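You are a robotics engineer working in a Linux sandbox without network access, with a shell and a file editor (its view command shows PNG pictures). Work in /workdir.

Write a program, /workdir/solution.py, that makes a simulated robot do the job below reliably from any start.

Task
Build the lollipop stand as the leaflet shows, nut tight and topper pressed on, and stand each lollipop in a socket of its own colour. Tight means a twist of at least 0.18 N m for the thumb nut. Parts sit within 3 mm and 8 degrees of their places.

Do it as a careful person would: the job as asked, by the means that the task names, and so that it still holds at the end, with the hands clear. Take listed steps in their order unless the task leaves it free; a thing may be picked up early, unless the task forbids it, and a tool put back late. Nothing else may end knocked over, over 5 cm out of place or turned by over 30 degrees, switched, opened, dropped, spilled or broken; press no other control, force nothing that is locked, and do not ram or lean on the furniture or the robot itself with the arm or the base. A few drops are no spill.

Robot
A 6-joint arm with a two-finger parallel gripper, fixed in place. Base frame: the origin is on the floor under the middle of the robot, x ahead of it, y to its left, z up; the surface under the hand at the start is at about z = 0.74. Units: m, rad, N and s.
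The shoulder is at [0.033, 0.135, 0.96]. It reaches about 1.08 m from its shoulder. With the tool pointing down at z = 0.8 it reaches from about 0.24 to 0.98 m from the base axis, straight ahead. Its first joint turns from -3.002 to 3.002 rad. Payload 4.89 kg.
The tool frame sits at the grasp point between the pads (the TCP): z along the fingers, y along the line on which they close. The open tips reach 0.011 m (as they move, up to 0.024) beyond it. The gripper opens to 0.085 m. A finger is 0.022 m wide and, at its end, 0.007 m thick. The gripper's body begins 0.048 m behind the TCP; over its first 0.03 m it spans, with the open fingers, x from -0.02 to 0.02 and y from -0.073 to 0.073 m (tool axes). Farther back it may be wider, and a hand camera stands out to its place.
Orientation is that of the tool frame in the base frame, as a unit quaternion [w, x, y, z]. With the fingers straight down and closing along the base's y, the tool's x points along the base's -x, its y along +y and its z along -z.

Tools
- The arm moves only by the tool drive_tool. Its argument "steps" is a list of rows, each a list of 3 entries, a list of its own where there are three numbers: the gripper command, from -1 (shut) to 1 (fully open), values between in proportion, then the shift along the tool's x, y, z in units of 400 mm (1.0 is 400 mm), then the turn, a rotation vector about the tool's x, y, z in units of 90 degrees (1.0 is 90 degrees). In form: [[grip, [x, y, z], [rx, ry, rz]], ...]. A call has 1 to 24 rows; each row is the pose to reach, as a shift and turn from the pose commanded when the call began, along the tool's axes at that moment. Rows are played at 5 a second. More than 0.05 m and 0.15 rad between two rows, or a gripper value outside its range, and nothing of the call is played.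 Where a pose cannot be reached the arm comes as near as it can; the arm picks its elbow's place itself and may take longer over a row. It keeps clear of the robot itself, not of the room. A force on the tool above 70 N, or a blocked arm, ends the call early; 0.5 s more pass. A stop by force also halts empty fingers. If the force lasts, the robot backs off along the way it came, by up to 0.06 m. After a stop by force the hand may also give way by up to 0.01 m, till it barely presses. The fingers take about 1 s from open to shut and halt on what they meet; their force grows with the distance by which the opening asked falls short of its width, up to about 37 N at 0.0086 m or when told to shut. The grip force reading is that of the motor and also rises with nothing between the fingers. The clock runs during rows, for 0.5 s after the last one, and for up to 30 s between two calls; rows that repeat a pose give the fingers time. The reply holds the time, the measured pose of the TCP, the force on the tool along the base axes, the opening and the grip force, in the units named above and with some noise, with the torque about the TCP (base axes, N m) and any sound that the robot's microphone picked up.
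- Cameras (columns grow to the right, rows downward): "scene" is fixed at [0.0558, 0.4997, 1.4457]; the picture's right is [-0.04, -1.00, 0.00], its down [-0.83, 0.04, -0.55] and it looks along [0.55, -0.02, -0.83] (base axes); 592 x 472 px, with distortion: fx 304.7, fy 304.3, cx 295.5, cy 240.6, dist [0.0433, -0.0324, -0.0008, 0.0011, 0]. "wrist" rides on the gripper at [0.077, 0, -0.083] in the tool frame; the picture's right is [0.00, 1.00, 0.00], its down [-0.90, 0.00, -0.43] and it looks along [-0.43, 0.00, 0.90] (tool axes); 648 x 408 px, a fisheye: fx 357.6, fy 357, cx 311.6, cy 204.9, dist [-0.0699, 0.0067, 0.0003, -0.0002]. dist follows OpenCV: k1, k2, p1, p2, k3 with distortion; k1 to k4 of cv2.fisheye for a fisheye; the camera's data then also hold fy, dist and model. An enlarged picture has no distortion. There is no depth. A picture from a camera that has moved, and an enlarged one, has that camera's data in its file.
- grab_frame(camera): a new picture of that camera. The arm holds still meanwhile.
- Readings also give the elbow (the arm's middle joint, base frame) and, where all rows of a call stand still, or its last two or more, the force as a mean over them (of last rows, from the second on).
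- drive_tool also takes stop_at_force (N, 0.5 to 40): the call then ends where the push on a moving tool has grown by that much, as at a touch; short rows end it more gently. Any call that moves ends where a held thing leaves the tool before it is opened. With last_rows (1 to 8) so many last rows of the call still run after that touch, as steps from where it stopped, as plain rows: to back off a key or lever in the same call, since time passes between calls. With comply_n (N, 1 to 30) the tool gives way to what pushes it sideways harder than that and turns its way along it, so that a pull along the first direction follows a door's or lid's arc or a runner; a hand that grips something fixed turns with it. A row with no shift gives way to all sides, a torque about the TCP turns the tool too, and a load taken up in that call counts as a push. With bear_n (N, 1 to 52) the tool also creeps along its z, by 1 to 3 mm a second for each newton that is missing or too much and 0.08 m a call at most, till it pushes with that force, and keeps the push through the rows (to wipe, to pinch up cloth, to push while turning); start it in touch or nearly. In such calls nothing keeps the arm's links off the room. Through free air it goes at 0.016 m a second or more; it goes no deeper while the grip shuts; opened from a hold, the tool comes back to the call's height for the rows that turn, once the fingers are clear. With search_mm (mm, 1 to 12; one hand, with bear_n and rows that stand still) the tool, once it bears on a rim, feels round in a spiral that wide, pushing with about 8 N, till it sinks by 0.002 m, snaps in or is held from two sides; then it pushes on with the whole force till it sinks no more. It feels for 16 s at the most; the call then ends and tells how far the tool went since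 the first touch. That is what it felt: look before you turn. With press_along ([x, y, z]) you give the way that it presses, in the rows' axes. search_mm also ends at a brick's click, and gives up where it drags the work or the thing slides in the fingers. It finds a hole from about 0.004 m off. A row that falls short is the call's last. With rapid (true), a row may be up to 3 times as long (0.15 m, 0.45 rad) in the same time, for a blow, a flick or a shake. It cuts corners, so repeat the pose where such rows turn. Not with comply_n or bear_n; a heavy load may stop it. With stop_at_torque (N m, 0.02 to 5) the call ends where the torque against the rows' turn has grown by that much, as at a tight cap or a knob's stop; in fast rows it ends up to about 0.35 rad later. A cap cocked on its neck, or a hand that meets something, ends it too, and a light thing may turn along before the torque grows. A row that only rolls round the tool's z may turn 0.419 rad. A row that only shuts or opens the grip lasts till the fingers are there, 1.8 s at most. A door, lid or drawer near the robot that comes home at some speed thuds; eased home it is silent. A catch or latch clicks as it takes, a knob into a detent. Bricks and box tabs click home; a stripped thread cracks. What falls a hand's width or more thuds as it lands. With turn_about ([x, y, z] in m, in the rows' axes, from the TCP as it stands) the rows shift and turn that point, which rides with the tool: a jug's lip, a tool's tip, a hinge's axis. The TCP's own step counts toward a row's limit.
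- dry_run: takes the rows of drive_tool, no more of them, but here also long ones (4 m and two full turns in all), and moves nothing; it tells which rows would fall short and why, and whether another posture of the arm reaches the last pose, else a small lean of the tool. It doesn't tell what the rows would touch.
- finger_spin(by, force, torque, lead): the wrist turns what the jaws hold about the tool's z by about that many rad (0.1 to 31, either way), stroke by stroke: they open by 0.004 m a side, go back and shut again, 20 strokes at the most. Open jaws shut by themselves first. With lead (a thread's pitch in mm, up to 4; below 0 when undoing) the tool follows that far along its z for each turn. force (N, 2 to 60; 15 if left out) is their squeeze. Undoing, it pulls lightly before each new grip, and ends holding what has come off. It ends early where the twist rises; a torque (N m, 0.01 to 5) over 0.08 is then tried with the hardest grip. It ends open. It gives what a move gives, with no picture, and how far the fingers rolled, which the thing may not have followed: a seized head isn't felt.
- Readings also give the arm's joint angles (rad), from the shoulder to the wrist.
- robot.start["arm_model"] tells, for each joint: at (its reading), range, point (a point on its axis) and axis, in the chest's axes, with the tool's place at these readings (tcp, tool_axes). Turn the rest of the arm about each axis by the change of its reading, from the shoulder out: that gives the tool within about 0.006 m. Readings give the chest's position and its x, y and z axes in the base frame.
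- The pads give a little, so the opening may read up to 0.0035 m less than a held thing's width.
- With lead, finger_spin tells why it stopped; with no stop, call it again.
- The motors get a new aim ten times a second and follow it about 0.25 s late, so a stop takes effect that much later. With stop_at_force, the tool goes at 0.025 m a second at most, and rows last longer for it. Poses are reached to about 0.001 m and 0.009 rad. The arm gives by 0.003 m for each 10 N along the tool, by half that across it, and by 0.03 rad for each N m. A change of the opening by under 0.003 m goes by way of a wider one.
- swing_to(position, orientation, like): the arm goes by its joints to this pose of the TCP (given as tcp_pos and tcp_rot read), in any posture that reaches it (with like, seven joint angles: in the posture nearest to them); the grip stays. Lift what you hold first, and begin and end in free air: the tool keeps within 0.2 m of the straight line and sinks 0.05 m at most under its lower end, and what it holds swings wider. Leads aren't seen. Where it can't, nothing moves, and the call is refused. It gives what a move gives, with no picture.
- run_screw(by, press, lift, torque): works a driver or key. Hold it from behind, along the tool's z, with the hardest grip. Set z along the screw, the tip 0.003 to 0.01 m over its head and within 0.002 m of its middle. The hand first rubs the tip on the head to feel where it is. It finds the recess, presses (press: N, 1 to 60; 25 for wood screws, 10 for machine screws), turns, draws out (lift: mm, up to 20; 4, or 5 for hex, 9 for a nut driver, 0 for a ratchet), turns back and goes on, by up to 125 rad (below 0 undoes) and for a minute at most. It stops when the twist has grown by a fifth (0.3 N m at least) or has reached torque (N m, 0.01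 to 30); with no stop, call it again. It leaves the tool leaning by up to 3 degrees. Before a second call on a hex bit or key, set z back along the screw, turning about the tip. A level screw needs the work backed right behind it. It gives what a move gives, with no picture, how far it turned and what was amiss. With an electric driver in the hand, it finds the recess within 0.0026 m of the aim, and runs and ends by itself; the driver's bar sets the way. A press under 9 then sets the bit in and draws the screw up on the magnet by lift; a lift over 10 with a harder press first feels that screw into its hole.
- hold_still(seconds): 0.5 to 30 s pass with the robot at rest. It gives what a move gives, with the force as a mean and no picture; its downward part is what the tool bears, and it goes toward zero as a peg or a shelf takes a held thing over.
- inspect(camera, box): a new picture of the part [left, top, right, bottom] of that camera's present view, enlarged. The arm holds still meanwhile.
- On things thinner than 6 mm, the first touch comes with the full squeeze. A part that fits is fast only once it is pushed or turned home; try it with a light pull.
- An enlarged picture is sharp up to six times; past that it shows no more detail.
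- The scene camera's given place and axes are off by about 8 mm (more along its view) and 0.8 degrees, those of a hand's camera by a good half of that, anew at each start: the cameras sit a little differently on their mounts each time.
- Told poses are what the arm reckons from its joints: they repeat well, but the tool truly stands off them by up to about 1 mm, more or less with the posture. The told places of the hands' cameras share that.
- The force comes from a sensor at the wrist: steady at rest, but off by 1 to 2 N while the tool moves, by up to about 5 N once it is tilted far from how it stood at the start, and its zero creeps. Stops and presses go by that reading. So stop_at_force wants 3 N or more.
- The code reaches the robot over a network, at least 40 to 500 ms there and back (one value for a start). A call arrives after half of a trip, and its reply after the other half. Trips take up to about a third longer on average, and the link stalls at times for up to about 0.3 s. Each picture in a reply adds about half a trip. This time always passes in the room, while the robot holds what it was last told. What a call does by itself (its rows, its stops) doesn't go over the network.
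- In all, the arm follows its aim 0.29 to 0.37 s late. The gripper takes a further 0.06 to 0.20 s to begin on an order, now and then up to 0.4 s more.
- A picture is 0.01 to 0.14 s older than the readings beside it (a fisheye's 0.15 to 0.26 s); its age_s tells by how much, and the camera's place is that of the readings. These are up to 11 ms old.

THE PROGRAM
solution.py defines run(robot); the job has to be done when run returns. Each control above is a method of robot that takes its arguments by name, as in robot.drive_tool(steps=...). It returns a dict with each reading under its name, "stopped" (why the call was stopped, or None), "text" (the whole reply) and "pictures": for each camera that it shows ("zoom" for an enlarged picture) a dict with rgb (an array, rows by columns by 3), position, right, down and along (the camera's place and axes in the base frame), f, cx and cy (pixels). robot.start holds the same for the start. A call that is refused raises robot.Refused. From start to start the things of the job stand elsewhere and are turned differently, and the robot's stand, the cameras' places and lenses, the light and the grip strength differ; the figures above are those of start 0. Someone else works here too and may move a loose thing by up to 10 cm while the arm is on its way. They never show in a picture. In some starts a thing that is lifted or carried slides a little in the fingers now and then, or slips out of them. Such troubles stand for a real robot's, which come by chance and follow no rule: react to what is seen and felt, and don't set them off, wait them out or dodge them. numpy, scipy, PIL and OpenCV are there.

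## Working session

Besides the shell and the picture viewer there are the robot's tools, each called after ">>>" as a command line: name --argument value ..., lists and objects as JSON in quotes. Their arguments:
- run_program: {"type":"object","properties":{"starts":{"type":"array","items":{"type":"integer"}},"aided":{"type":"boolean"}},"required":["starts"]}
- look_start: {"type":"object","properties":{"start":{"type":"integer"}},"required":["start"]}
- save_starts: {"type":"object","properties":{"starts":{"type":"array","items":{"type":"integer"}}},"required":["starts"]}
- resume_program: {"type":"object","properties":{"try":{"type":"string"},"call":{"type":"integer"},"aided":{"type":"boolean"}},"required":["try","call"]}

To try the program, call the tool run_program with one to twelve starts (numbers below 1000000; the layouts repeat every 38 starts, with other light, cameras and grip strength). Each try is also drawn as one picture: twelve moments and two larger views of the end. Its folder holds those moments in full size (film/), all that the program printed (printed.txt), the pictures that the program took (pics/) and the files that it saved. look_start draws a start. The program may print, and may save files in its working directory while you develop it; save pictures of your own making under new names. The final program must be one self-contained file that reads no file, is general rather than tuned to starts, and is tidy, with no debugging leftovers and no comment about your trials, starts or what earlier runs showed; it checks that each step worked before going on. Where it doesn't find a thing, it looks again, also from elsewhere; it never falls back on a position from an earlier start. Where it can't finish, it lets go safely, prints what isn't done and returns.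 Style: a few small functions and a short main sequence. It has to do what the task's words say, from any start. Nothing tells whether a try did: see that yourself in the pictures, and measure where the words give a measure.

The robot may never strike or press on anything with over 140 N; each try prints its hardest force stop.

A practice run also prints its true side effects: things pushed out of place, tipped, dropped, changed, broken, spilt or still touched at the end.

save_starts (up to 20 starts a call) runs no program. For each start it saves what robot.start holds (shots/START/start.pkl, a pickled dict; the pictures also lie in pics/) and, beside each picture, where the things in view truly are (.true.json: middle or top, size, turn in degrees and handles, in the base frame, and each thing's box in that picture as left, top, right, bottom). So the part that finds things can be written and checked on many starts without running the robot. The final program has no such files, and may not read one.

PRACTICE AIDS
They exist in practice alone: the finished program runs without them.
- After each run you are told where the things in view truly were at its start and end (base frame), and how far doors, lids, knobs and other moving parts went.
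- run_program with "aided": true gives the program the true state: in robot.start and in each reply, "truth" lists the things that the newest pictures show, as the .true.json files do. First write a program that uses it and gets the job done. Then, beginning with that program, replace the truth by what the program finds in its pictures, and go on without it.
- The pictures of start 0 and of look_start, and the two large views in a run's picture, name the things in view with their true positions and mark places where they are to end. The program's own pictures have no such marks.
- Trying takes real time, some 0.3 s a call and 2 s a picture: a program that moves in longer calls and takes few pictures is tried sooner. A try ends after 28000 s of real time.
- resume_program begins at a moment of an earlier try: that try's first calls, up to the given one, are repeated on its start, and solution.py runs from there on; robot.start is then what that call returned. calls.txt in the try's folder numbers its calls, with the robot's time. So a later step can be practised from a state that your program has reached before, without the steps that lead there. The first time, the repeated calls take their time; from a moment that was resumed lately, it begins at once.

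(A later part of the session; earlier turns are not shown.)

```bash
cd /workdir; cat dev/src/00_head.py dev/src/10_models.py
```

```text
"""Build the lollipop stand as the leaflet shows and stand the lollipops in their sockets.

Parts are found with the wrist camera: colours give a first guess and a model of each part is
then fitted to the edges in the pictures. Poses are 4 x 4 matrices in the base frame; a part's
own z runs along its axis, from the end that goes down in the finished stand.
"""
from collections import namedtuple
from contextlib import suppress
from copy import copy
from dataclasses import dataclass, replace
from functools import lru_cache, reduce
from itertools import product

import cv2
import numpy as np
from numpy.linalg import inv
from scipy.ndimage import maximum_filter1d
from scipy.optimize import least_squares
from scipy.spatial.transform import Rotation

cv2.setNumThreads(1)


class Trouble(Exception):
    """A step did not work."""
    tries = 1  # how many tries it uses up


class DeadEnd(Trouble):
    """A step did not work, and trying again is not likely to help."""
    tries = 4


class NotThere(Trouble):
    """A close look did not show a part where it was thought to be."""


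# ---------------------------------------------------------------- geometry

UP = np.array([0.0, 0.0, 1.0])
TABLE = 0.74


def unit(v):
    v = np.asarray(v, float)
    return v / np.maximum(np.linalg.norm(v, axis=-1, keepdims=True), 1e-12)


def heading(angle):
    angle = np.asarray(angle, float)
    return np.stack([np.cos(angle), np.sin(angle), 0 * angle], -1)


def bearing(v):
    return np.arctan2(v[..., 1], v[..., 0])


def angle_between(a, b):
    return np.arccos(np.clip((unit(a) * unit(b)).sum(-1), -1, 1))


def turn(rotvec):
    return Rotation.from_rotvec(rotvec).as_matrix()


def rotvec_of(matrix):
    return Rotation.from_matrix(matrix).as_rotvec()


def swing(a, b):
    """The least rotation that takes direction a to direction b."""
    return turn(unit(np.cross(a, b)) * angle_between(a, b)[..., None])


def frame(place, axes=np.eye(3)):
    place, axes = np.asarray(place, float), np.asarray(axes, float)
    pose = np.zeros(np.broadcast_shapes(place.shape[:-1], axes.shape[:-2]) + (4, 4))
    pose[..., :3, :3], pose[..., :3, 3], pose[..., 3, 3] = axes, place, 1
    return pose


def place_of(pose):
    return pose[..., :3, 3]


def axis_of(pose):
    return pose[..., :3, 2]


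def shifted(pose, by):
    return frame(place_of(pose) + by, pose[..., :3, :3])


def apply(pose, points):
    return np.asarray(points) @ np.swapaxes(pose[..., :3, :3], -1, -2) + pose[..., None, :3, 3]


def along(pose, height):
    """The point at this height on a pose's own z axis."""
    return place_of(pose) + height * axis_of(pose)


def spun(pose, angles):
    """The pose turned about its own axis by each of these angles."""
    return pose @ frame(np.zeros(3), turn(np.multiply.outer(angles, UP)))


def tilt_of(pose):
    return angle_between(axis_of(pose), UP)


def twist(six):
    return frame(six[:3], turn(six[3:]))


def close_to(a, b, distance=0.02):
    """Whether poses are within this distance and 0.3 rad of each other."""
    alike = (a[..., :3, :3] * b[..., :3, :3]).sum((-1, -2)) > 1 + 2 * np.cos(0.3)
    return alike & (np.linalg.norm(place_of(a) - place_of(b), axis=-1) < distance)


def apart(a, b):
    """The level distance between points."""
    return np.linalg.norm((np.asarray(a) - b)[..., :2], axis=-1)



# ---------------------------------------------------------------- the parts

Piece = namedtuple("Piece", "colour points")  # convex; one without a colour only hides and obstructs


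def lathe(colour, *rings, at=(0, 0), sides=40):
    """A round piece from pairs of radius and height. Pieces are given in mm."""
    circle = heading(np.arange(sides) * 2 * np.pi / sides)
    return Piece(colour, np.concatenate([r * circle + [at[0], at[1], h] for r, h in rings]) / 1000)


def ball(colour, radius, height):
    return lathe(colour, *[(radius * np.sin(a), height - radius * np.cos(a)) for a in np.linspace(0.1, 3.04, 17)])


def block(colour, xs, ys, zs):
    return Piece(colour, np.array(list(product(xs, ys, zs))) / 1000)


@dataclass(eq=False)
class Kind:
    name: str
    shape: list
    colour: str = None  # it is first spotted as a round patch of this colour ...
    radius: float = 0  # ... and this radius, ...
    middle: float = 0  # ... at this height on its axis
    width: float = 0  # between the pads, ...
    grip: float = 0  # ... at this height on its axis
    rests: list = ()  # the tilt of its axis and the height of its middle, for each way in which it may lie
    keyed: bool = False  # its turn about its axis matters, up to half a turn
    sockets: tuple = ()  # colour and mouth of each
    count: int = 1

    @property
    def length(self):
        return max(piece.points[:, 2].max() for piece in self.shape)

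    @property
    def is_lollipop(self):
        return self.colour in LOLLIPOPS

    @property
    def has_ball(self):
        return self.is_lollipop or self is TOPPER

    @property
    def reversible(self):
        return self in (SHORT_SLEEVE, LONG_SLEEVE, COLLAR)


@dataclass(eq=False)
class Thing:
    kind: Kind
    pose: np.ndarray
    score: float = 1.0

    @property
    def middle(self):
        return along(self.pose, self.kind.middle)

    @property
    def in_socket(self):
        return self.kind.is_lollipop and tilt_of(self.pose) < 0.4

    @property
    def reversed(self):
        return Thing(self.kind, self.pose @ frame(self.kind.length * UP, turn([np.pi, 0, 0])))

    @property
    def pieces(self):
        return [Piece(piece.colour, apply(self.pose, piece.points)) for piece in self.kind.shape]


def solids_of(things):
    return [piece.points for thing in things for piece in thing.pieces]


def tier(name, radius, ring, first, colours):
    spots = ring * heading(np.radians(first) + np.arange(2 * len(colours)) * np.pi / len(colours))
    shape = [lathe("white", (radius, 0), (radius, 5), sides=96), lathe(None, (16, 5), (16, 30)),
             block("hole", (-7.5, 7.5), (-4.5, 4.5), (30,))]
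    shape += [lathe(colour, (7.2, 5), (7.2, 25), at=spot) for colour, spot in zip(2 * colours, spots)]
    return Kind(name, shape, "white", radius / 1000, 0.005, 0.032, 0.021, [(0, 0.005)], keyed=True,
                sockets=tuple(zip(2 * colours, spots / 1000 + 0.025 * UP)))


def sleeve(name, length, grip):
    shape = [lathe("pink", (13.5, 0), (13.5, length)), lathe("hole", (8.5, length))]
    return Kind(name, shape, "pink", 0.0135, length / 2000, 0.027, grip,
                [(0, length / 2000), (np.pi / 2, 0.0135)])


def lollipop(colour):
    shape = [ball(colour, 12.85, 81), lathe(colour, (13.2, 78.7), (13.2, 83.3)), lathe(colour, (4.7, 58), (2.6, 64)),
             lathe(colour, (2.6, 64), (2.6, 69)), lathe("grey", (1.3, 0), (2, 0.7), (2, 58))]
    return Kind(colour + " lollipop", shape, colour, 0.013, 0.081, 0.027, 0.081, [(1.434, 0.0132)], count=2)


def rack():
    spots = 62 * np.array([(x, y, 0) for y in (-1, 0, 1) for x in (-1.5, -0.5, 0.5, 1.5) if y < 1 or abs(x) < 1])
    shape = [block("wood", (-109, 109), (-79.5, 79.5), (0, 8)), block(None, (-14, 14), (-104, 104), (0, 6))]
    shape += [lathe("white", (6.3, 8), (6.3, 29.5), at=spot) for spot in spots]
    return Kind("rack", shape, sockets=tuple(("white", spot / 1000 + 0.0295 * UP) for spot in spots))


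STICK = 0.004
DISC = lathe("pink", (70, 2), (70, 8.5), (69.55, 9.55), (68.5, 10), sides=96)
POST_END = [block("metal", (-7, 7), (-4, 4), (158.5,)), lathe("metal", (3, 160), (3, 193), (2, 194))]
FOOT = Kind("foot", [DISC, block(None, (-7, 7), (-4, 4), (10, 160)), POST_END[1]], "pink", 0.07, 0.01, keyed=True)
SHORT_SLEEVE = sleeve("short sleeve", 22, 0.013)
LONG_SLEEVE = sleeve("long sleeve", 60, 0.036)
LARGE_TIER = tier("large tier", 88, 76, 0, ["red", "yellow", "green"])
SMALL_TIER = tier("small tier", 55, 44, 45, ["purple", "orange"])
COLLAR = Kind("collar", [lathe("metal", (14, 8)), lathe(None, (13, 0), (13, 6)), lathe("hole", (3.5, 8))],
              "grey", 0.014, 0.004, 0.028, 0.006, [(0, 0.004), (np.pi / 2, 0.014)])
NUT = Kind("thumb nut", [lathe("dark", (14.75, 4.5), (14.75, 14)), lathe(None, (7, 0), (7, 4.5)),
                         lathe("hole", (3.27, 14)), lathe("hole", (3.27, 0))],
           "black", 0.015, 0.009, 0.0295, 0.009, [(0, 0.009), (np.pi / 2, 0.015), (np.pi, 0.005)])
TOPPER = Kind("topper", [ball("pink", 23.85, 52), lathe("white", (25.1, 48), (25.1, 56)),
                         lathe("pink", (8, 0), (8, 30)), lathe("hole", (3.2, 0))],
              "pink", 0.024, 0.052, 0.048, 0.052, [(0, 0.052), (1.24, 0.024), (np.pi, 0.0195)])
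LOLLIPOPS = {colour: lollipop(colour) for colour in ("green", "yellow", "red", "orange", "purple")}
BY_THE_STICK = {kind: [replace(kind, width=STICK, grip=grip) for grip in (0.044, 0.025)] for kind in LOLLIPOPS.values()}
RACK = rack()
TRAY = Kind("tray", [block("wood", (-137, 137), (-25.5, 25.5), (0, 8)), block(None, (-160, 160), (-14, 14), (0, 6))]
            + [lathe(None, (7.5, 8), (7.5, 15), at=(x, 0)) for x in range(-110, 111, 55)])
LEAFLET = Kind("leaflet", [Piece("white", np.array([
    (x, 0.097 + side * 0.097 * (1 - rise), 0.266 * rise) for x in (-0.218, 0.218) for side in (-1, 1)
    for rise in (step / 6, (step + 1) / 6)])) for step in range(6)])
WALL = Kind("wall", [block(None, (-2000, 2000), (190, 2000), (0, 1500))])

# The leaflet's order, with the height above the table at which each part comes to rest on the post.
STACK = {SHORT_SLEEVE: 0.018, LARGE_TIER: 0.04, LONG_SLEEVE: 0.07, SMALL_TIER: 0.13, COLLAR: 0.16, NUT: 0.174,
         TOPPER: 0.185}
LOOSE = list(STACK) + list(LOLLIPOPS.values())
POST_TOP, STUD_TOP, NUT_TIGHT, SOCKET_DEPTH = 0.16, 0.194, 0.1675, 0.02


# ---------------------------------------------------------------- the arm and the hand

SHOULDER = np.array([0.06, 0.0, 0.96])
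UPPER_ARM, FOREARM, WRIST_SIDE, WRIST_LINK, HAND = 0.425, 0.392, 0.134, 0.100, 0.2418
FULL_GAP, PAD_HALF = 0.085, 0.011
EYE = np.array([0.077, 0, -0.083])  # the camera in the tool's frame

Posture = namedtuple("Posture", "reach room roll links")


def wrist_axes(place, z):
    """The wrist's centre from the shoulder, the arm's outward direction, and that of the last link."""
    wrist = place - HAND * z - SHOULDER
    pan = bearing(wrist) - np.arcsin(WRIST_SIDE / np.maximum(apart(wrist, 0), WRIST_SIDE))
    return wrist, heading(pan), unit(np.cross(z, heading(pan + np.pi / 2)))


def posture(tool):
    """For a tool pose: how far the arm stretches, how much nearer the tool could come before the elbow
    folds up or meets the robot's body, the last joint's angle, and points along the links."""
    wrist, out, link = wrist_axes(place_of(tool), axis_of(tool))
    bend, side = wrist - WRIST_LINK * link, np.cross(UP, out)
    end = bend - WRIST_SIDE * side
    reach = np.linalg.norm(end, axis=-1, keepdims=True)
    share = np.clip((reach ** 2 + UPPER_ARM ** 2 - FOREARM ** 2) / (2 * reach * UPPER_ARM), -1, 1)
    elbow = UPPER_ARM * (share * unit(end) + np.sqrt(1 - share ** 2) * np.cross(unit(end), side))
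    forearm = np.linspace(end, elbow, 14) + 0.007 * side
    links = [wrist + 0.05 * axis_of(tool), wrist, *np.linspace(bend, end, 5), *forearm, elbow + WRIST_SIDE * side]
    roll = np.arctan2((tool[..., :3, 1] * link).sum(-1), -(tool[..., :3, 0] * link).sum(-1))
    lean = np.arctan2((elbow * out).sum(-1), elbow[..., 2])
    least_lean = np.interp(bearing(out), [0.2, 0.55, 1.2, 2], [-0.7, -0.25, -0.23, 0])
    room = np.min([UPPER_ARM * (lean - least_lean), reach[..., 0] - 0.17, (end * out).sum(-1) - 0.06], 0)
    return Posture(reach[..., 0], room, roll, np.stack(links, -2) + SHOULDER)


def tool_pose(place, z, roll):
    """The tool pose with this direction of the fingers and this angle of the last joint."""
    link = wrist_axes(place, z)[2]
    x = -np.cos(roll)[..., None] * link - np.sin(roll)[..., None] * np.cross(z, link)
    return frame(place, np.stack([x, np.cross(z, x), np.broadcast_to(z, x.shape)], -1))


def tip_reach(gap):
    """How far the fingertips stand out beyond the TCP."""
    return np.sqrt(0.0574 ** 2 - (gap / 2 - 0.0057) ** 2) - 0.033


def loft(*ends):
    """The corners of a solid between two rectangles, each as (x from, x to, y from, y to, z) in mm."""
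    return np.array([[[(x, y, end[4]) for y in end[2:4]] for x in end[:2]] for end in ends]) / 1000


def finger_solids(gap):
    y, z = 500 * gap, 1000 * tip_reach(gap)
    cuts = [(-11, 11, y, y + 7.5, z), (-11, 11, y, y + 13, z - 9), (-11, 11, y, y + 14, z - 30),
            (-11, 11, y, y + 20, z - 38)]
    finger = [loft(a, b) for a, b in zip(cuts, cuts[1:])]
    finger.append(loft((-19.5, 19.5, y + 1, y + 30, z - 39), (-19.5, 19.5, 6, 74, -70)))
    return finger + [solid * [1, -1, 1] for solid in finger]


BODY_SOLIDS = [loft((-20, 20, -70, 70, -62), (-20, 20, -70, 70, -95)),
               loft((-32, 32, -38, 38, -68), (-42, 42, -42, 42, -150)),
               loft((-57, -35, -24, 24, -88), (-57, -35, -24, 24, -135))]
CAMERA_SOLIDS = [loft((63, 103, -17, 17, -76), (63, 103, -17, 17, -118)),
                 loft((35, 70, -9, 9, -88), (35, 70, -9, 9, -112))]


def hand_solids(tool, gap):
    """What the hand may hide from its camera."""
    return [apply(tool, solid.reshape(-1, 3)) for solid in finger_solids(gap) + BODY_SOLIDS]
```

```bash
cd /workdir; cat dev/src/40_plan.py
```

```text
# ---------------------------------------------------------------- keeping clear

BACK_OFF, MAX_REACH = 0.025, 0.808


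class Relief:
    """How high things stand over each point of the table. Whatever is above it can come straight down."""

    CELL, CORNER, SIZE = 0.002, np.array([-0.8, -1.4]), 1400

    def __init__(self, solids, ground=TABLE):
        self.solids, self.ground, self.maps = sorted(solids, key=lambda points: points[:, 2].max()), ground, {}

    def widened(self, margin):
        if margin not in self.maps:
            heights = self.maps[margin] = np.full((self.SIZE, self.SIZE), self.ground, np.float32)
            for points in self.solids:
                rim = cv2.convexHull(np.int32(16 * (points[:, :2] - self.CORNER) / self.CELL))
                top = max(points[:, 2].max(), self.ground)
                cv2.fillConvexPoly(heights, rim, top, shift=4)
                cv2.polylines(heights, [rim], True, top, int(2 * margin / self.CELL), shift=4)
        return self.maps[margin]

    def rise(self, points, margin):
        """How far each set of points has to rise to clear what stands within this margin of it."""
        cells = np.int32((points[..., :2] - self.CORNER) / self.CELL + 0.5).clip(0, self.SIZE - 1)
        return (self.widened(margin)[cells[..., 1], cells[..., 0]] - points[..., 2]).max(-1)


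ALOFT = Relief([], TABLE + 0.265)  # over everything that belongs on the table


def skin(solids, spacing):
    """Points all over the faces of these lofts."""
    points = []
    for corners in solids:
        counts = [int(np.linalg.norm(np.diff(corners, axis=axis), axis=-1).max() / spacing) + 2 for axis in range(3)]
        grid = np.einsum("ai,bj,ck,ijkd->abcd", *[np.linspace([1, 0], [0, 1], count) for count in counts], corners)
        outside = np.ones(counts, bool)
        outside[1:-1, 1:-1, 1:-1] = False
        points.append(grid[outside])
    return np.concatenate(points)


@lru_cache(None)
def finger_points(width, gap):
    """Where the fingers pass between this opening and this grip."""
    return skin(finger_solids(gap) + finger_solids(width)[:2] + finger_solids(width)[4:6], 0.007)


def part_points(kind):
    rims = np.concatenate([piece.points[::3] for piece in kind.shape])
    return np.concatenate([rims * scale for scale in (1, 0.75, 0.5, 0.25)])


BODY_POINTS = skin(BODY_SOLIDS + CAMERA_SOLIDS, 0.014)
BODY_POINTS = np.concatenate([BODY_POINTS, BODY_POINTS - BACK_OFF * UP])
HAND_POINTS = np.concatenate([BODY_POINTS, finger_points(0, FULL_GAP)])


def line(poses, step=0.04):
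    """Rows along these poses, at most a step and 0.13 rad apart."""
    poses = np.asarray(poses)
    turns = rotvec_of(np.swapaxes(poses[:-1, :3, :3], 1, 2) @ poses[1:, :3, :3])
    shifts = np.diff(place_of(poses), axis=0)
    efforts = np.maximum(np.linalg.norm(shifts, axis=1) / step, np.linalg.norm(turns, axis=1) / 0.13) + 1e-9
    ends = np.cumsum(efforts)
    marks = np.linspace(0, ends[-1], int(ends[-1]) + 2)[1:]
    leg = np.searchsorted(ends, marks).clip(0, len(ends) - 1)
    share = (1 - (ends[leg] - marks) / efforts[leg])[:, None]
    return list(frame(place_of(poses[leg]) + share * shifts[leg], poses[leg, :3, :3] @ turn(share * turns[leg])))


def within_reach(tools):
    """These poses, drawn toward the shoulder where they are too far and away from it where too near."""
    for _ in range(5):
        arm = posture(tools)
        outward = np.maximum(-arm.room, 0) - np.maximum(arm.reach - MAX_REACH - 0.003, 0)
        tools = shifted(tools, outward[..., None] * unit((place_of(tools) - SHOULDER) * [1, 1, 0]))
    return tools


def made_safe(tools, relief, points):
    """These poses, raised until the arm and these points of the tool are well clear."""
    rise = np.maximum(relief.rise(apply(tools, points), 0.016) + 0.02, relief.rise(posture(tools).links, 0.07) + 0.07)
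    return shifted(tools, np.maximum(rise, 0)[..., None] * UP)


def crossing(start, end, relief, points):
    """Rows that take the tool straight up, over whatever is in the way, and straight down."""
    ends = np.array([start, end])
    rolls, offsets = posture(ends).roll, place_of(ends) - SHOULDER
    size = max(apart(*offsets) / 0.015, abs(rolls[1] - rolls[0]) / 0.1, angle_between(*axis_of(ends)) / 0.06)
    blend = np.linspace([1, 0], [0, 1], int(size) + 2)
    level = blend @ offsets * [1, 1, 0]
    level = unit(level) * np.maximum(apart(level, 0), blend @ np.minimum(apart(offsets, 0), 0.45))[:, None]
    tools = tool_pose(SHOULDER + level + blend @ offsets * UP, unit(blend @ axis_of(ends)), blend @ rolls)
    for _ in range(2):
        heights = maximum_filter1d(made_safe(tools, relief, points)[:, 2, 3], 5)
        tools[:, 2, 3] = np.minimum(np.maximum.accumulate(heights), np.maximum.accumulate(heights[::-1])[::-1])
        tools = within_reach(tools)
    up, down = (within_reach(shifted(low, np.linspace(0, high[2, 3] - low[2, 3], 8)[1:, None] * UP))
                for low, high in ((start, tools[0]), (end, tools[-1])))
    return line([start, *up, tools[0]]) + line(tools) + line([tools[-1], *down[::-1], end])


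# ---------------------------------------------------------------- choosing how to hold a part

LEANS, SPINS = np.radians(np.arange(-10, 131, 10)), np.radians(np.arange(0, 360, 10))
OPENINGS = ((0.018, 0.005, 0), (0.014, 0.002, 0.7), (0.007, 0.002, 2))  # beyond the part's width, margin, cost
SKEWS = [(np.pi, 1.1, 3, 2)] + [(side * skew, 0.8, most, cost) for side in (-1, 1)  # turn, range of leans, cost
                                for skew, most, cost in ((0.55, 3, 2), (0.8, 1.3, 5))]
HALT_COST = 6

Grip = namedtuple("Grip", "cost tool gap kind")


@dataclass(eq=False)
class Spot:
    """Where a part may be put: a pose on a host, or on the table without one."""
    seat: np.ndarray
    host: Thing = None
    depth: float = 0  # how far the part slides on to its seat
    onward: float = 0  # the cost of taking it on from there

    @property
    def pose(self):
        return self.host.pose @ self.seat if self.host else self.seat


@lru_cache(None)
def holds(kind):
    """Tool poses in a part's frame, for each lean from its axis and each spin about it, with what each
    lean costs. A ball's stem should be in the camera's sight; to be laid down it may also be gripped askew."""
    axes = turn(np.outer(np.pi - LEANS, [0, 1, 0]))
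    pad = 0.0013 + PAD_HALF * (abs(np.cos(LEANS)) + abs(np.sin(LEANS)))
    heights = np.where(LEANS < 1.6, np.maximum(kind.grip, pad), np.minimum(kind.grip, kind.length - pad))
    leaning = frame(np.outer(heights, UP) - (tip_reach(kind.width) - PAD_HALF) * axes[:, :, 2], axes)
    costs = np.where((kind.width == STICK) & (LEANS < 1.1), np.inf, 8 * kind.has_ball * np.maximum(0.4 - LEANS, 0))
    ways = [(leaning, costs)]
    for skew, least, most, cost in SKEWS[:1 if kind.width == STICK else None] * kind.has_ball:
        chosen = leaning[(least < LEANS) & (LEANS < most)]
        ways.append((spun(chosen, skew), np.full(len(chosen), cost)))
    leaning, costs = map(np.concatenate, zip(*ways))
    return spun(np.eye(4), SPINS) @ leaning[:, None], costs[:, None]


def judge(relief, kind, tools):
    """For each tool pose: its cost (endless where it won't do), the pose raised as far as the
    fingers need, and the opening to use there."""
    arm, tilt, skew = posture(tools), np.pi - tilt_of(tools), abs(tools[..., 2, 1])
    raised = posture(shifted(tools, 0.06 * UP))
    reach, room = np.maximum(arm.reach, raised.reach), np.minimum(arm.room, raised.room)
    strain = ((tilt / 0.7) ** 2 + (skew / 0.2) ** 2 + 0.1 * abs(arm.roll) + (np.maximum(reach - 0.76, 0) / 0.04) ** 2
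              + (np.maximum(0.06 - room, 0) / 0.04) ** 2)
    good = (tilt < 1.02) & (skew < 0.38) & (reach < MAX_REACH) & (room > 0) & (abs(arm.roll) < 3)
    for margin, cost in ((0.07, 3), (0.06, 4), (0.05, np.inf)):
        strain[good] += np.where(relief.rise(arm.links[good], margin) > -margin, cost, 0)
    good[good] = relief.rise(apply(tools[good], BODY_POINTS), 0.008) < -0.006
    most_rise = 0.0085 if kind.has_ball else min(0.006, 0.35 * kind.length)
    costs, rises = np.full((2, len(OPENINGS)) + good.shape, np.inf)
    for level, (extra, margin, cost) in enumerate(OPENINGS):
        fingers = apply(tools[good], finger_points(kind.width, kind.width + extra))
        rises[level][good] = rise = np.maximum(relief.rise(fingers, margin) + 0.0012, 0)
        costs[level][good] = np.where(rise < most_rise, strain[good] + cost + rise / 0.003, np.inf)
    best = costs.argmin(0)
    rise = np.minimum(np.take_along_axis(rises, best[None], 0)[0], 1)
    return Grip(costs.min(0), shifted(tools, rise[..., None] * UP), kind.width + np.array(OPENINGS)[best, 0], kind)


def effort(tools, present):
    """The cost of getting to these tool poses."""
    rolled = abs(posture(tools).roll - posture(present).roll)
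    tilted = angle_between(axis_of(tools), axis_of(present))
    return 0.3 * rolled + 0.6 * tilted + 2 * apart(place_of(tools), place_of(present)) + (rolled + tilted > 0.1)


def cheapest(grips, extra):
    total = grips.cost + extra
    best = np.unravel_index(total.argmin(), total.shape)
    return Grip(total[best], grips.tool[best], grips.gap[best], grips.kind)


def cost_of_spot(relief, kind, spot):
    """The cost of putting a part there, for each hold that it may come in."""
    cost = judge(relief, kind, spot.pose @ holds(kind)[0]).cost
    if kind.keyed and spot.host:
        return np.minimum(cost, np.roll(cost, len(SPINS) // 2, 1))
    return cost.min(1, keepdims=True) + 0 * SPINS


def pick_options(thing, obstacles):
    """Every grip on a thing where it is. A ring that lies on its side may be stood on either end."""
    kind, ends = thing.kind, [thing]
    if kind.keyed:
        obstacles = obstacles + [piece.points for piece in thing.pieces if piece.colour not in (None, "hole")]
    if kind.reversible and on_its_side(tilt_of(thing.pose)):
        ends.append(thing.reversed)
    grips = judge(Relief(obstacles), kind, np.array([end.pose for end in ends])[:, None, None] @ holds(kind)[0])
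    return grips._replace(cost=grips.cost + holds(kind)[1])


def plan_route(scene, thing, obstacles, goals, present):
    """The best grip on a thing, and the spots to take it to: the goals and, where it has to change
    its hold on the way, halts. Without goals, any halt will do."""
    kind, relief, picks = thing.kind, Relief(obstacles), pick_options(thing, obstacles)
    onward = reduce(np.minimum, [cost_of_spot(relief, kind, goal) for goal in goals], np.inf)
    direct = cheapest(picks, onward).cost <= picks.cost.min() + HALT_COST + 2
    later = relief if goals else Relief(obstacles + solids_of(scene.stand_before(kind)))
    halts = [] if direct else scene.halts(kind, later)
    costs = [cost_of_spot(later, kind, halt) for halt in halts]
    for _ in range(3):
        for halt, cost in zip(halts, costs):
            halt.onward = HALT_COST + (cost + holds(kind)[1] + (onward if goals else 0)).min()
            onward = np.minimum(onward, cost + halt.onward)
    failures = sum(close_to(picks.tool, tool) for tool in scene.failed_grips)
    return cheapest(picks, onward + effort(picks.tool, present) + 20 * failures), goals + halts


def plan_pick(scene, thing, goals, present):
    """The best route for a thing. A lollipop whose ball is hemmed in is first lifted out by its stick."""
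    obstacles = solids_of(scene.things(but=thing))
    plans = [plan_route(scene, thing, obstacles, goals, present)]
    for kind in BY_THE_STICK.get(thing.kind, []) if plans[0][0].cost > 30 else []:
        grip, halts = plan_route(scene, Thing(kind, thing.pose), obstacles, [], present)
        plans.append((grip._replace(cost=grip.cost + 20), halts))
    return min(plans, key=lambda plan: plan[0].cost)


def plan_put(scene, kind, hold, spots, present):
    """The best of these spots for a part that has this pose in the hand, and the grip that leaves it there."""
    relief, options = Relief(solids_of(scene.things())), [(Grip(np.inf, None, None, kind), None)]
    for spot in spots:
        tools = spun(spot.pose, np.array([0, np.pi]) if kind.keyed and spot.host else SPINS) @ inv(hold)
        options.append((cheapest(judge(relief, kind, tools), spot.onward + effort(tools, present)), spot))
    return min(options, key=lambda option: option[0].cost)
```

```bash
cd /workdir; cat dev/src/60_job.py
```

```text
# ---------------------------------------------------------------- picking up and putting down

NUDGES = 0.0012 * np.array([(0, 0), (0, 0), (1, 0), (-1, 0), (0, 1), (0, -1), (2, 0), (-2, 0)])


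def backed_off(tool, rise=0.0):
    return shifted(tool, rise * UP - BACK_OFF * axis_of(tool))


def approach(arm, scene, tool):
    if close_to(tool, arm.pose):
        arm.slide(tool)
    else:
        arm.travel(tool, scene.relief())


def measure_hold(arm):
    """See how the held part sits between the fingers. Returns the view without that part."""
    kind = arm.held.kind
    view = arm.look(NEAR if kind.is_lollipop else WIDE)
    seen = fit_held(Thing(kind, arm.pose @ arm.held.pose), arm.pose, view)
    if seen.score < 0.5:
        raise Trouble(f"the {kind.name} is not seen in the hand")
    arm.held = Thing(kind, inv(arm.pose) @ seen.pose, seen.score)
    return view.behind(solids_of([seen]))


def grasp(arm, scene, thing, grip):
    """Feel the way down to a grip, shut the fingers and lift."""
    kind, nearly = grip.kind, shifted(grip.tool, -0.008 * axis_of(grip.tool))
    scene.failed_grips.append(grip.tool)
    rows = line([arm.aim, backed_off(grip.tool), nearly], 0.005) + line([nearly, grip.tool], 0.002)
    if arm.drive(rows, stop_at_force=5):
        if np.linalg.norm(place_of(arm.pose) - place_of(grip.tool)) > 0.004:
            raise Trouble(f"something is in the way of the fingers at the {kind.name}")
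        arm.slide(shifted(arm.pose, 0.001 * UP))
    arm.set_gap(0)
    scene.loose.remove(thing)
    if not max(kind.width - 0.005, kind.width / 2) < arm.width < kind.width + 0.003:
        arm.set_gap(grip.gap)
        raise Trouble(f"the fingers did not close on the {kind.name}")
    scene.failed_grips.pop()
    arm.held = Thing(kind, inv(arm.pose) @ thing.pose)
    if kind.reversible and axis_of(arm.held.pose)[0] > 0.35:
        arm.held = arm.held.reversed
    arm.slide(within_reach(shifted(arm.aim, 0.07 * UP)))


def pick(arm, scene, thing, goals):
    """Take a thing up, after a close look at it. Returns the spots that it may go to."""
    for looks in range(4):
        grip, spots = plan_pick(scene, thing, goals, arm.pose)
        if grip.cost == np.inf:
            raise Trouble(f"there is no way to grip the {thing.kind.name}")
        arm.gap, above = grip.gap, within_reach(backed_off(grip.tool, 0.045))
        settled = looks == 3 or looks > 0 and close_to(above, arm.pose)
        approach(arm, scene, above)
        if settled:
            break
        scene.confirm(thing, arm.look())
    grasp(arm, scene, thing, grip)
    measure_hold(arm)
    return spots


def standoff(arm, scene, spot, tool):
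    """A pose near a spot from which the camera sees both the held part and where it is to go. Over a
    tier, it sees the end of a stick against the socket's colour."""
    if spot.host in (None, scene.rack):
        return shifted(tool, (spot.depth + 0.03) * UP)
    if spot.host is not scene.foot:
        sight = apply(tool, EYE)[0] - place_of(spot.pose)
        return shifted(tool, (spot.depth - 0.006) * UP + 0.02 * sight / sight[2])
    aside = unit(-tool[:3, 0] * [1, 1, 0]) * (0.015 if arm.held.kind.keyed else arm.held.kind.radius + 0.015)
    return within_reach(made_safe(shifted(tool, (spot.depth + 0.02) * UP + aside), scene.relief(), arm.points))


def lower(arm, spot, tool):
    """Feel the way down to a tool pose, slowly where the part may meet an edge. Returns whether the
    part is so far on its way that it can only end on its seat."""
    kind, edges = arm.held.kind, np.array([spot.depth, spot.depth + POST_TOP - STUD_TOP, 0])
    heights = [spot.depth + 0.005]
    while heights[-1] > -0.001:
        heights.append(max(heights[-1] - (0.0015 if abs(edges - heights[-1]).min() < 0.008 else 0.005), -0.001))
    rows = [shifted(tool, height * UP) for height in heights]
    arm.slide(shifted(tool, (arm.aim[2, 3] - tool[2, 3]) * UP), rows[0])
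    arm.sounds = ""
    arm.drive(rows, stop_at_force=4 if kind.is_lollipop else 8)
    short = arm.pose[2, 3] - tool[2, 3]
    if kind.is_lollipop and spot.host:
        return short < spot.depth / 2 and (spot.host.kind is RACK or runs_into_socket(arm, spot))
    last_edge = edges[1] if edges[1] > 0.001 else edges[0]
    return short < max(0.004, last_edge - 0.015) or "snap" in arm.sounds


def runs_into_socket(arm, spot):
    """Whether the held lollipop's pale stick is seen to cover a coloured socket's mouth, but not its wall."""
    view, mouth = arm.look(NEAR), along(spot.pose, spot.depth)
    away = unit((mouth - place_of(view.camera)) * [1, 1, 0])
    middles = mouth + [0.003 * away, -0.0072 * away - 0.002 * UP]
    rgb = sample(view.rgb, view.project(middles + np.linspace(-0.004, 0.004, 17)[:, None, None] * np.cross(UP, away)))
    saturation = cv2.blur(1 - rgb.min(-1) / (rgb.max(-1) + 1), (1, 3))
    at_mouth, at_wall = saturation.min(0) / saturation[:, 1].max()
    return at_mouth < 0.6 and at_wall > 0.5


def press_home(arm):
    """Press the topper down, harder until it has been heard to snap on."""
    for force in (12, 20, 28):
        arm.drive(line([arm.aim, shifted(arm.aim, -0.012 * UP)], 0.001), stop_at_force=force)
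        if "snap" in arm.sounds:
            return
    raise Trouble("the topper does not snap on")


def let_go(arm, gap):
    """Open the fingers and back away; a part that could roll off first comes to rest between them."""
    held, arm.held = arm.held, None
    if tilt_of(arm.pose @ held.pose) > 0.5:
        arm.set_gap(min(gap, held.kind.width + 0.006))
        arm.call("hold_still", seconds=2)
    arm.set_gap(gap)
    arm.slide(backed_off(arm.aim), within_reach(backed_off(arm.aim, 0.04)))


def put(arm, scene, spots):
    """Carry the held part to the best of these spots and leave it there. Returns that spot."""
    kind, seen, nudges = arm.held.kind, None, list(NUDGES)
    for _ in range(2 * len(NUDGES)):
        grip, spot = plan_put(scene, kind, arm.held.pose, spots, arm.pose)
        if grip.cost == np.inf or not nudges:
            break
        near = standoff(arm, scene, spot, grip.tool)
        if spot is seen and close_to(near, arm.pose, 0.005):
            nudge = unit(grip.tool[:3, :2].T * [1, 1, 0]).T @ nudges.pop(0)
            if lower(arm, spot, shifted(grip.tool, nudge)):
                if kind is TOPPER and spot.host:
                    press_home(arm)
                let_go(arm, grip.gap)
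                return spot
            arm.slide(shifted(arm.aim, (near[2, 3] - arm.aim[2, 3]) * UP), near)
            spot.onward += 0 if spot.host else HALT_COST
        approach(arm, scene, near)
        view, seen = measure_hold(arm), spot
        if spot.host:
            scene.fit_host(spot.host, view)
    raise Trouble(f"the {kind.name} does not go into its place")


def move_part(arm, scene, thing, goals):
    """Pick a thing up, put it on a goal or a halt, and see that it stays. Returns whether it was a goal."""
    kind, spot = thing.kind, put(arm, scene, pick(arm, scene, thing, goals))
    view, thing = arm.look(), Thing(kind, spot.pose)
    if spot not in goals:
        scene.loose.append(thing)
        scene.confirm(thing, view)
    elif scene.shows(thing, [view]):
        scene.stand.append(thing)
    else:
        raise Trouble(f"the {kind.name} did not stay where it was put")
    return spot in goals


def withdraw(arm, scene):
    """Get the hand away from whatever it was at, and set down on the bare table what it holds."""
    arm.drive(line([arm.aim, within_reach(shifted(arm.aim, 0.05 * UP) if arm.held else backed_off(arm.aim, 0.03))]))
    if arm.lost_hold:
        arm.held = None
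    if arm.held:
        kind = arm.held.kind
        halts = [spot for spot in scene.halts(kind, Relief(solids_of(scene.things()))) if not spot.host]
        if not halts:
            raise Trouble(f"there is no room to set the {kind.name} down")
        grip = plan_put(scene, kind, arm.held.pose, halts, arm.pose)[0]
        place = place_of(halts[0].pose) * [1, 1, 0] + (TABLE + tip_reach(kind.width) + 0.002) * UP
        tool = grip.tool if grip.cost < np.inf else tool_pose(place, -UP, np.float64(0))
        arm.travel(shifted(tool, 0.09 * UP), ALOFT)
        arm.drive(line([arm.aim, tool], 0.002), stop_at_force=4)
        scene.loose.append(Thing(LOLLIPOPS.get(kind.colour, kind), arm.pose @ arm.held.pose))
        let_go(arm, kind.width + 0.018)


def review(arm, scene):
    """Look at the stand from all sides and bring the scene up to date. Returns the views."""
    views, arm.gap = [], 0
    for pose in foot_poses(place_of(scene.foot.pose)):
        arm.travel(pose, ALOFT)
        views.append(arm.look())
    scene.find_stand(views)
    if len(scene.tiers) < 2 and (foot := find_post(arm, scene.foot.pose)).score > SURE:
        scene.foot.pose = foot.pose
    scene.stand = [thing for thing in scene.stand if not thing.kind.is_lollipop or scene.shows(thing, views)]
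    for view in views:
        scene.observe(view)
    return views


def take_stock(arm, scene):
    """Withdraw and review, again if that meets with trouble itself."""
    for _ in range(3):
        try:
            withdraw(arm, scene)
            return review(arm, scene)
        except Trouble as trouble:
            failure = trouble
    raise failure


# ---------------------------------------------------------------- the job

TRIES = 12
TIGHT = 0.27  # N m at the wrist, with a margin for its sensor
SEATED = 0.47  # leaves enough for the seat even when the nut rubs on the collar


def look_closer(arm, scene, thing):
    arm.gap = 0
    arm.travel(lookout(thing.middle, 1.06, lean=np.interp(apart(thing.middle, SHOULDER), [0.7, 1.1], [0, 0.5])), ALOFT)
    scene.confirm(thing, arm.look())


def seek(arm, scene, kind, spare):
    """Look about until all but `spare` parts of a kind are known for sure: closer at what may be one,
    else all over the table."""
    poses = [pose for turned in (0.1, -0.5, 0.5) for pose in survey_poses(place_of(scene.foot.pose), turned)]
    while poses and scene.missing(kind) > spare:
        unsure = [thing for thing in scene.loose_parts(kind) if thing.score <= SURE and scene.doubted(thing) < 2]
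        if unsure:
            with suppress(NotThere):
                look_closer(arm, scene, unsure[0])
        else:
            arm.gap = 0
            arm.travel(poses.pop(0), ALOFT)
            scene.observe(arm.look())


def route_cost(arm, scene, thing, goals, without=()):
    scene = copy(scene)
    scene.loose = [other for other in scene.loose if other not in without]
    return plan_pick(scene, thing, goals, arm.pose)[0].cost


def next_move(arm, scene, kind, goals):
    """The thing to move next and its goals: a part of this kind, or else a neighbour that blocks it."""
    seek(arm, scene, kind, kind.count - sum(thing.kind is kind for thing in scene.stand) - 1)
    if not (things := scene.loose_parts(kind)):
        raise DeadEnd(f"the {kind.name} is not in sight")
    costs = [route_cost(arm, scene, thing, goals) for thing in things]
    if min(costs) < np.inf:
        return things[np.argmin(costs)], goals
    for thing in things:
        near = sorted((other for other in scene.loose if other is not thing and apart(other.middle, thing.middle) < 0.15),
                      key=lambda other: apart(other.middle, thing.middle))
        for blockers in [[other] for other in near] + [near]:
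            if route_cost(arm, scene, thing, goals, blockers) < np.inf:
                for other in blockers:
                    if route_cost(arm, scene, other, []) < np.inf:
                        return other, []
    look_closer(arm, scene, things[0])
    raise DeadEnd(f"there is no way to grip the {kind.name}")


def bring(arm, scene, kind, goals):
    """Take a part of this kind to one of the goals, through halts and troubles as they come."""
    failure, tries = None, 0
    while tries < TRIES:
        try:
            if failure:
                views = take_stock(arm, scene)
                for thing in (Thing(kind, goal.pose) for goal in goals):
                    if scene.missing(kind) > 0 and scene.shows(thing, views):
                        scene.stand.append(thing)
                        return
            if move_part(arm, scene, *next_move(arm, scene, kind, goals)):
                return
            failure, tries = None, tries + 1
        except Trouble as trouble:
            failure, tries = trouble, tries + trouble.tries
    raise Trouble(failure or f"the {kind.name} was set down too often")


def is_trapped(scene, thing):
    """Whether the stand, as it grows, would make a loose thing hard or impossible to grip."""
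    fixtures = [scene.rack, scene.leaflet, scene.foot]
    now, later = (pick_options(thing, solids_of(fixtures + more)).cost.min() for more in ([], scene.stand_before(thing.kind)))
    return later > now + 5


def make_room(arm, scene):
    """Make sure where all parts are, and move away what lies by the foot or behind it while it can be reached."""
    kinds = list(LOOSE)
    for _ in range(TRIES):
        try:
            while kinds:
                seek(arm, scene, kinds.pop(), 0)
            trapped = [thing for thing in scene.loose
                       if is_trapped(scene, thing) and route_cost(arm, scene, thing, []) < np.inf]
            if not trapped:
                return
            move_part(arm, scene, trapped[0], [])
        except Trouble:
            take_stock(arm, scene)


def spin_nut(arm, scene, tool):
    """Spin the nut down its thread until it begins to bear."""
    arm.gap = NUT.width + 0.016
    arm.travel(shifted(tool, 0.04 * UP), scene.relief())
    arm.drive(line([arm.aim, tool], 0.003), stop_at_force=5)
    for _ in range(4):
        if arm.call("finger_spin", by=31, force=15, torque=0.12, lead=1.0)["stopped"]:
            break
    arm.aim = arm.pose


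def twist_home(arm, tool):
    """Turn the nut on in small steps until it seats hard, pressing so that the stand stays put.
    Returns whether the wrist came to bear the twist that makes it tight."""
    arm.slide(tool, spun(tool, -2.0))
    idle, twists = arm.torque, np.zeros(1)
    arm.set_gap(0)
    while posture(arm.aim).roll < 2.6 and twists.max() < SEATED and sum(twists > TIGHT) < 24:
        arm.drive(2 * [spun(arm.aim, 0.035)], bear_n=11)
        twists = np.append(twists, arm.torque - idle)
    arm.set_gap(NUT.width + 0.016)
    arm.aim = arm.pose
    arm.slide(shifted(arm.aim, 0.06 * UP))
    return twists.max() >= SEATED or sum(twists > TIGHT) > 3


def tighten(arm, scene):
    """Make the nut tight, and see that it has come all the way down."""
    nut = scene.stand[-1]
    for _ in range(3):
        tool = tool_pose(along(scene.foot.pose, NUT_TIGHT + 0.029), -UP, np.float64(0))
        spin_nut(arm, scene, shifted(tool, 0.002 * UP))
        tight = twist_home(arm, tool)
        views = take_stock(arm, scene)
        guesses = [shifted(scene.foot.pose, height * UP) for height in (NUT_TIGHT, STACK[NUT])]
        nut.pose = best_fit(NUT.shape, guesses, views, (0.0005, 0.0005, 0.003, 1e-6, 1e-6, 1e-6), 0.004)[0]
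        if tight and nut.pose[2, 3] - guesses[0][2, 3] < 0.0025:
            return
    raise Trouble("the thumb nut does not get tight")


def build_stand(arm, scene):
    for kind, height in STACK.items():
        if kind is LARGE_TIER:
            make_room(arm, scene)
        bring(arm, scene, kind, [Spot(frame(height * UP), scene.foot, STUD_TOP - height)])
        if kind is NUT:
            tighten(arm, scene)


def fill_tier(arm, scene, tier):
    """Stand lollipops in a tier, the easiest first."""
    given_up = set()
    while free := {kind: goals for kind, goals in free_sockets(scene.stand, [tier]).items() if kind not in given_up}:
        kind = min(free, key=lambda kind: min([route_cost(arm, scene, thing, free[kind])
                                               for thing in scene.loose_parts(kind)], default=np.inf))
        try:
            bring(arm, scene, kind, free[kind])
        except Trouble:
            given_up.add(kind)
            take_stock(arm, scene)


def stand_lollipops(arm, scene):
    """Fill the lower tier, then the upper one, and see that every socket has its lollipop."""
    for _ in range(2):
        for tier in scene.tiers:
            fill_tier(arm, scene, tier)
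        take_stock(arm, scene)
        if not free_sockets(scene.stand, scene.tiers):
            return
    raise Trouble("not every socket has its lollipop")


def give_up(arm, scene, trouble):
    """Let go safely and say what is not done."""
    placed = [thing.kind for thing in scene.stand] if scene else []
    print(f"Not done: {trouble}. Still to place:", ", ".join(kind.name for kind in LOOSE if placed.count(kind) < kind.count))
    try:
        withdraw(arm, scene)
    except Trouble as another:
        print(f"The hand is not clear: {another}")


def run(robot):
    arm, scene = Arm(robot), None
    try:
        scene = survey(arm)
        build_stand(arm, scene)
        stand_lollipops(arm, scene)
    except Trouble as trouble:
        give_up(arm, scene, trouble)
```

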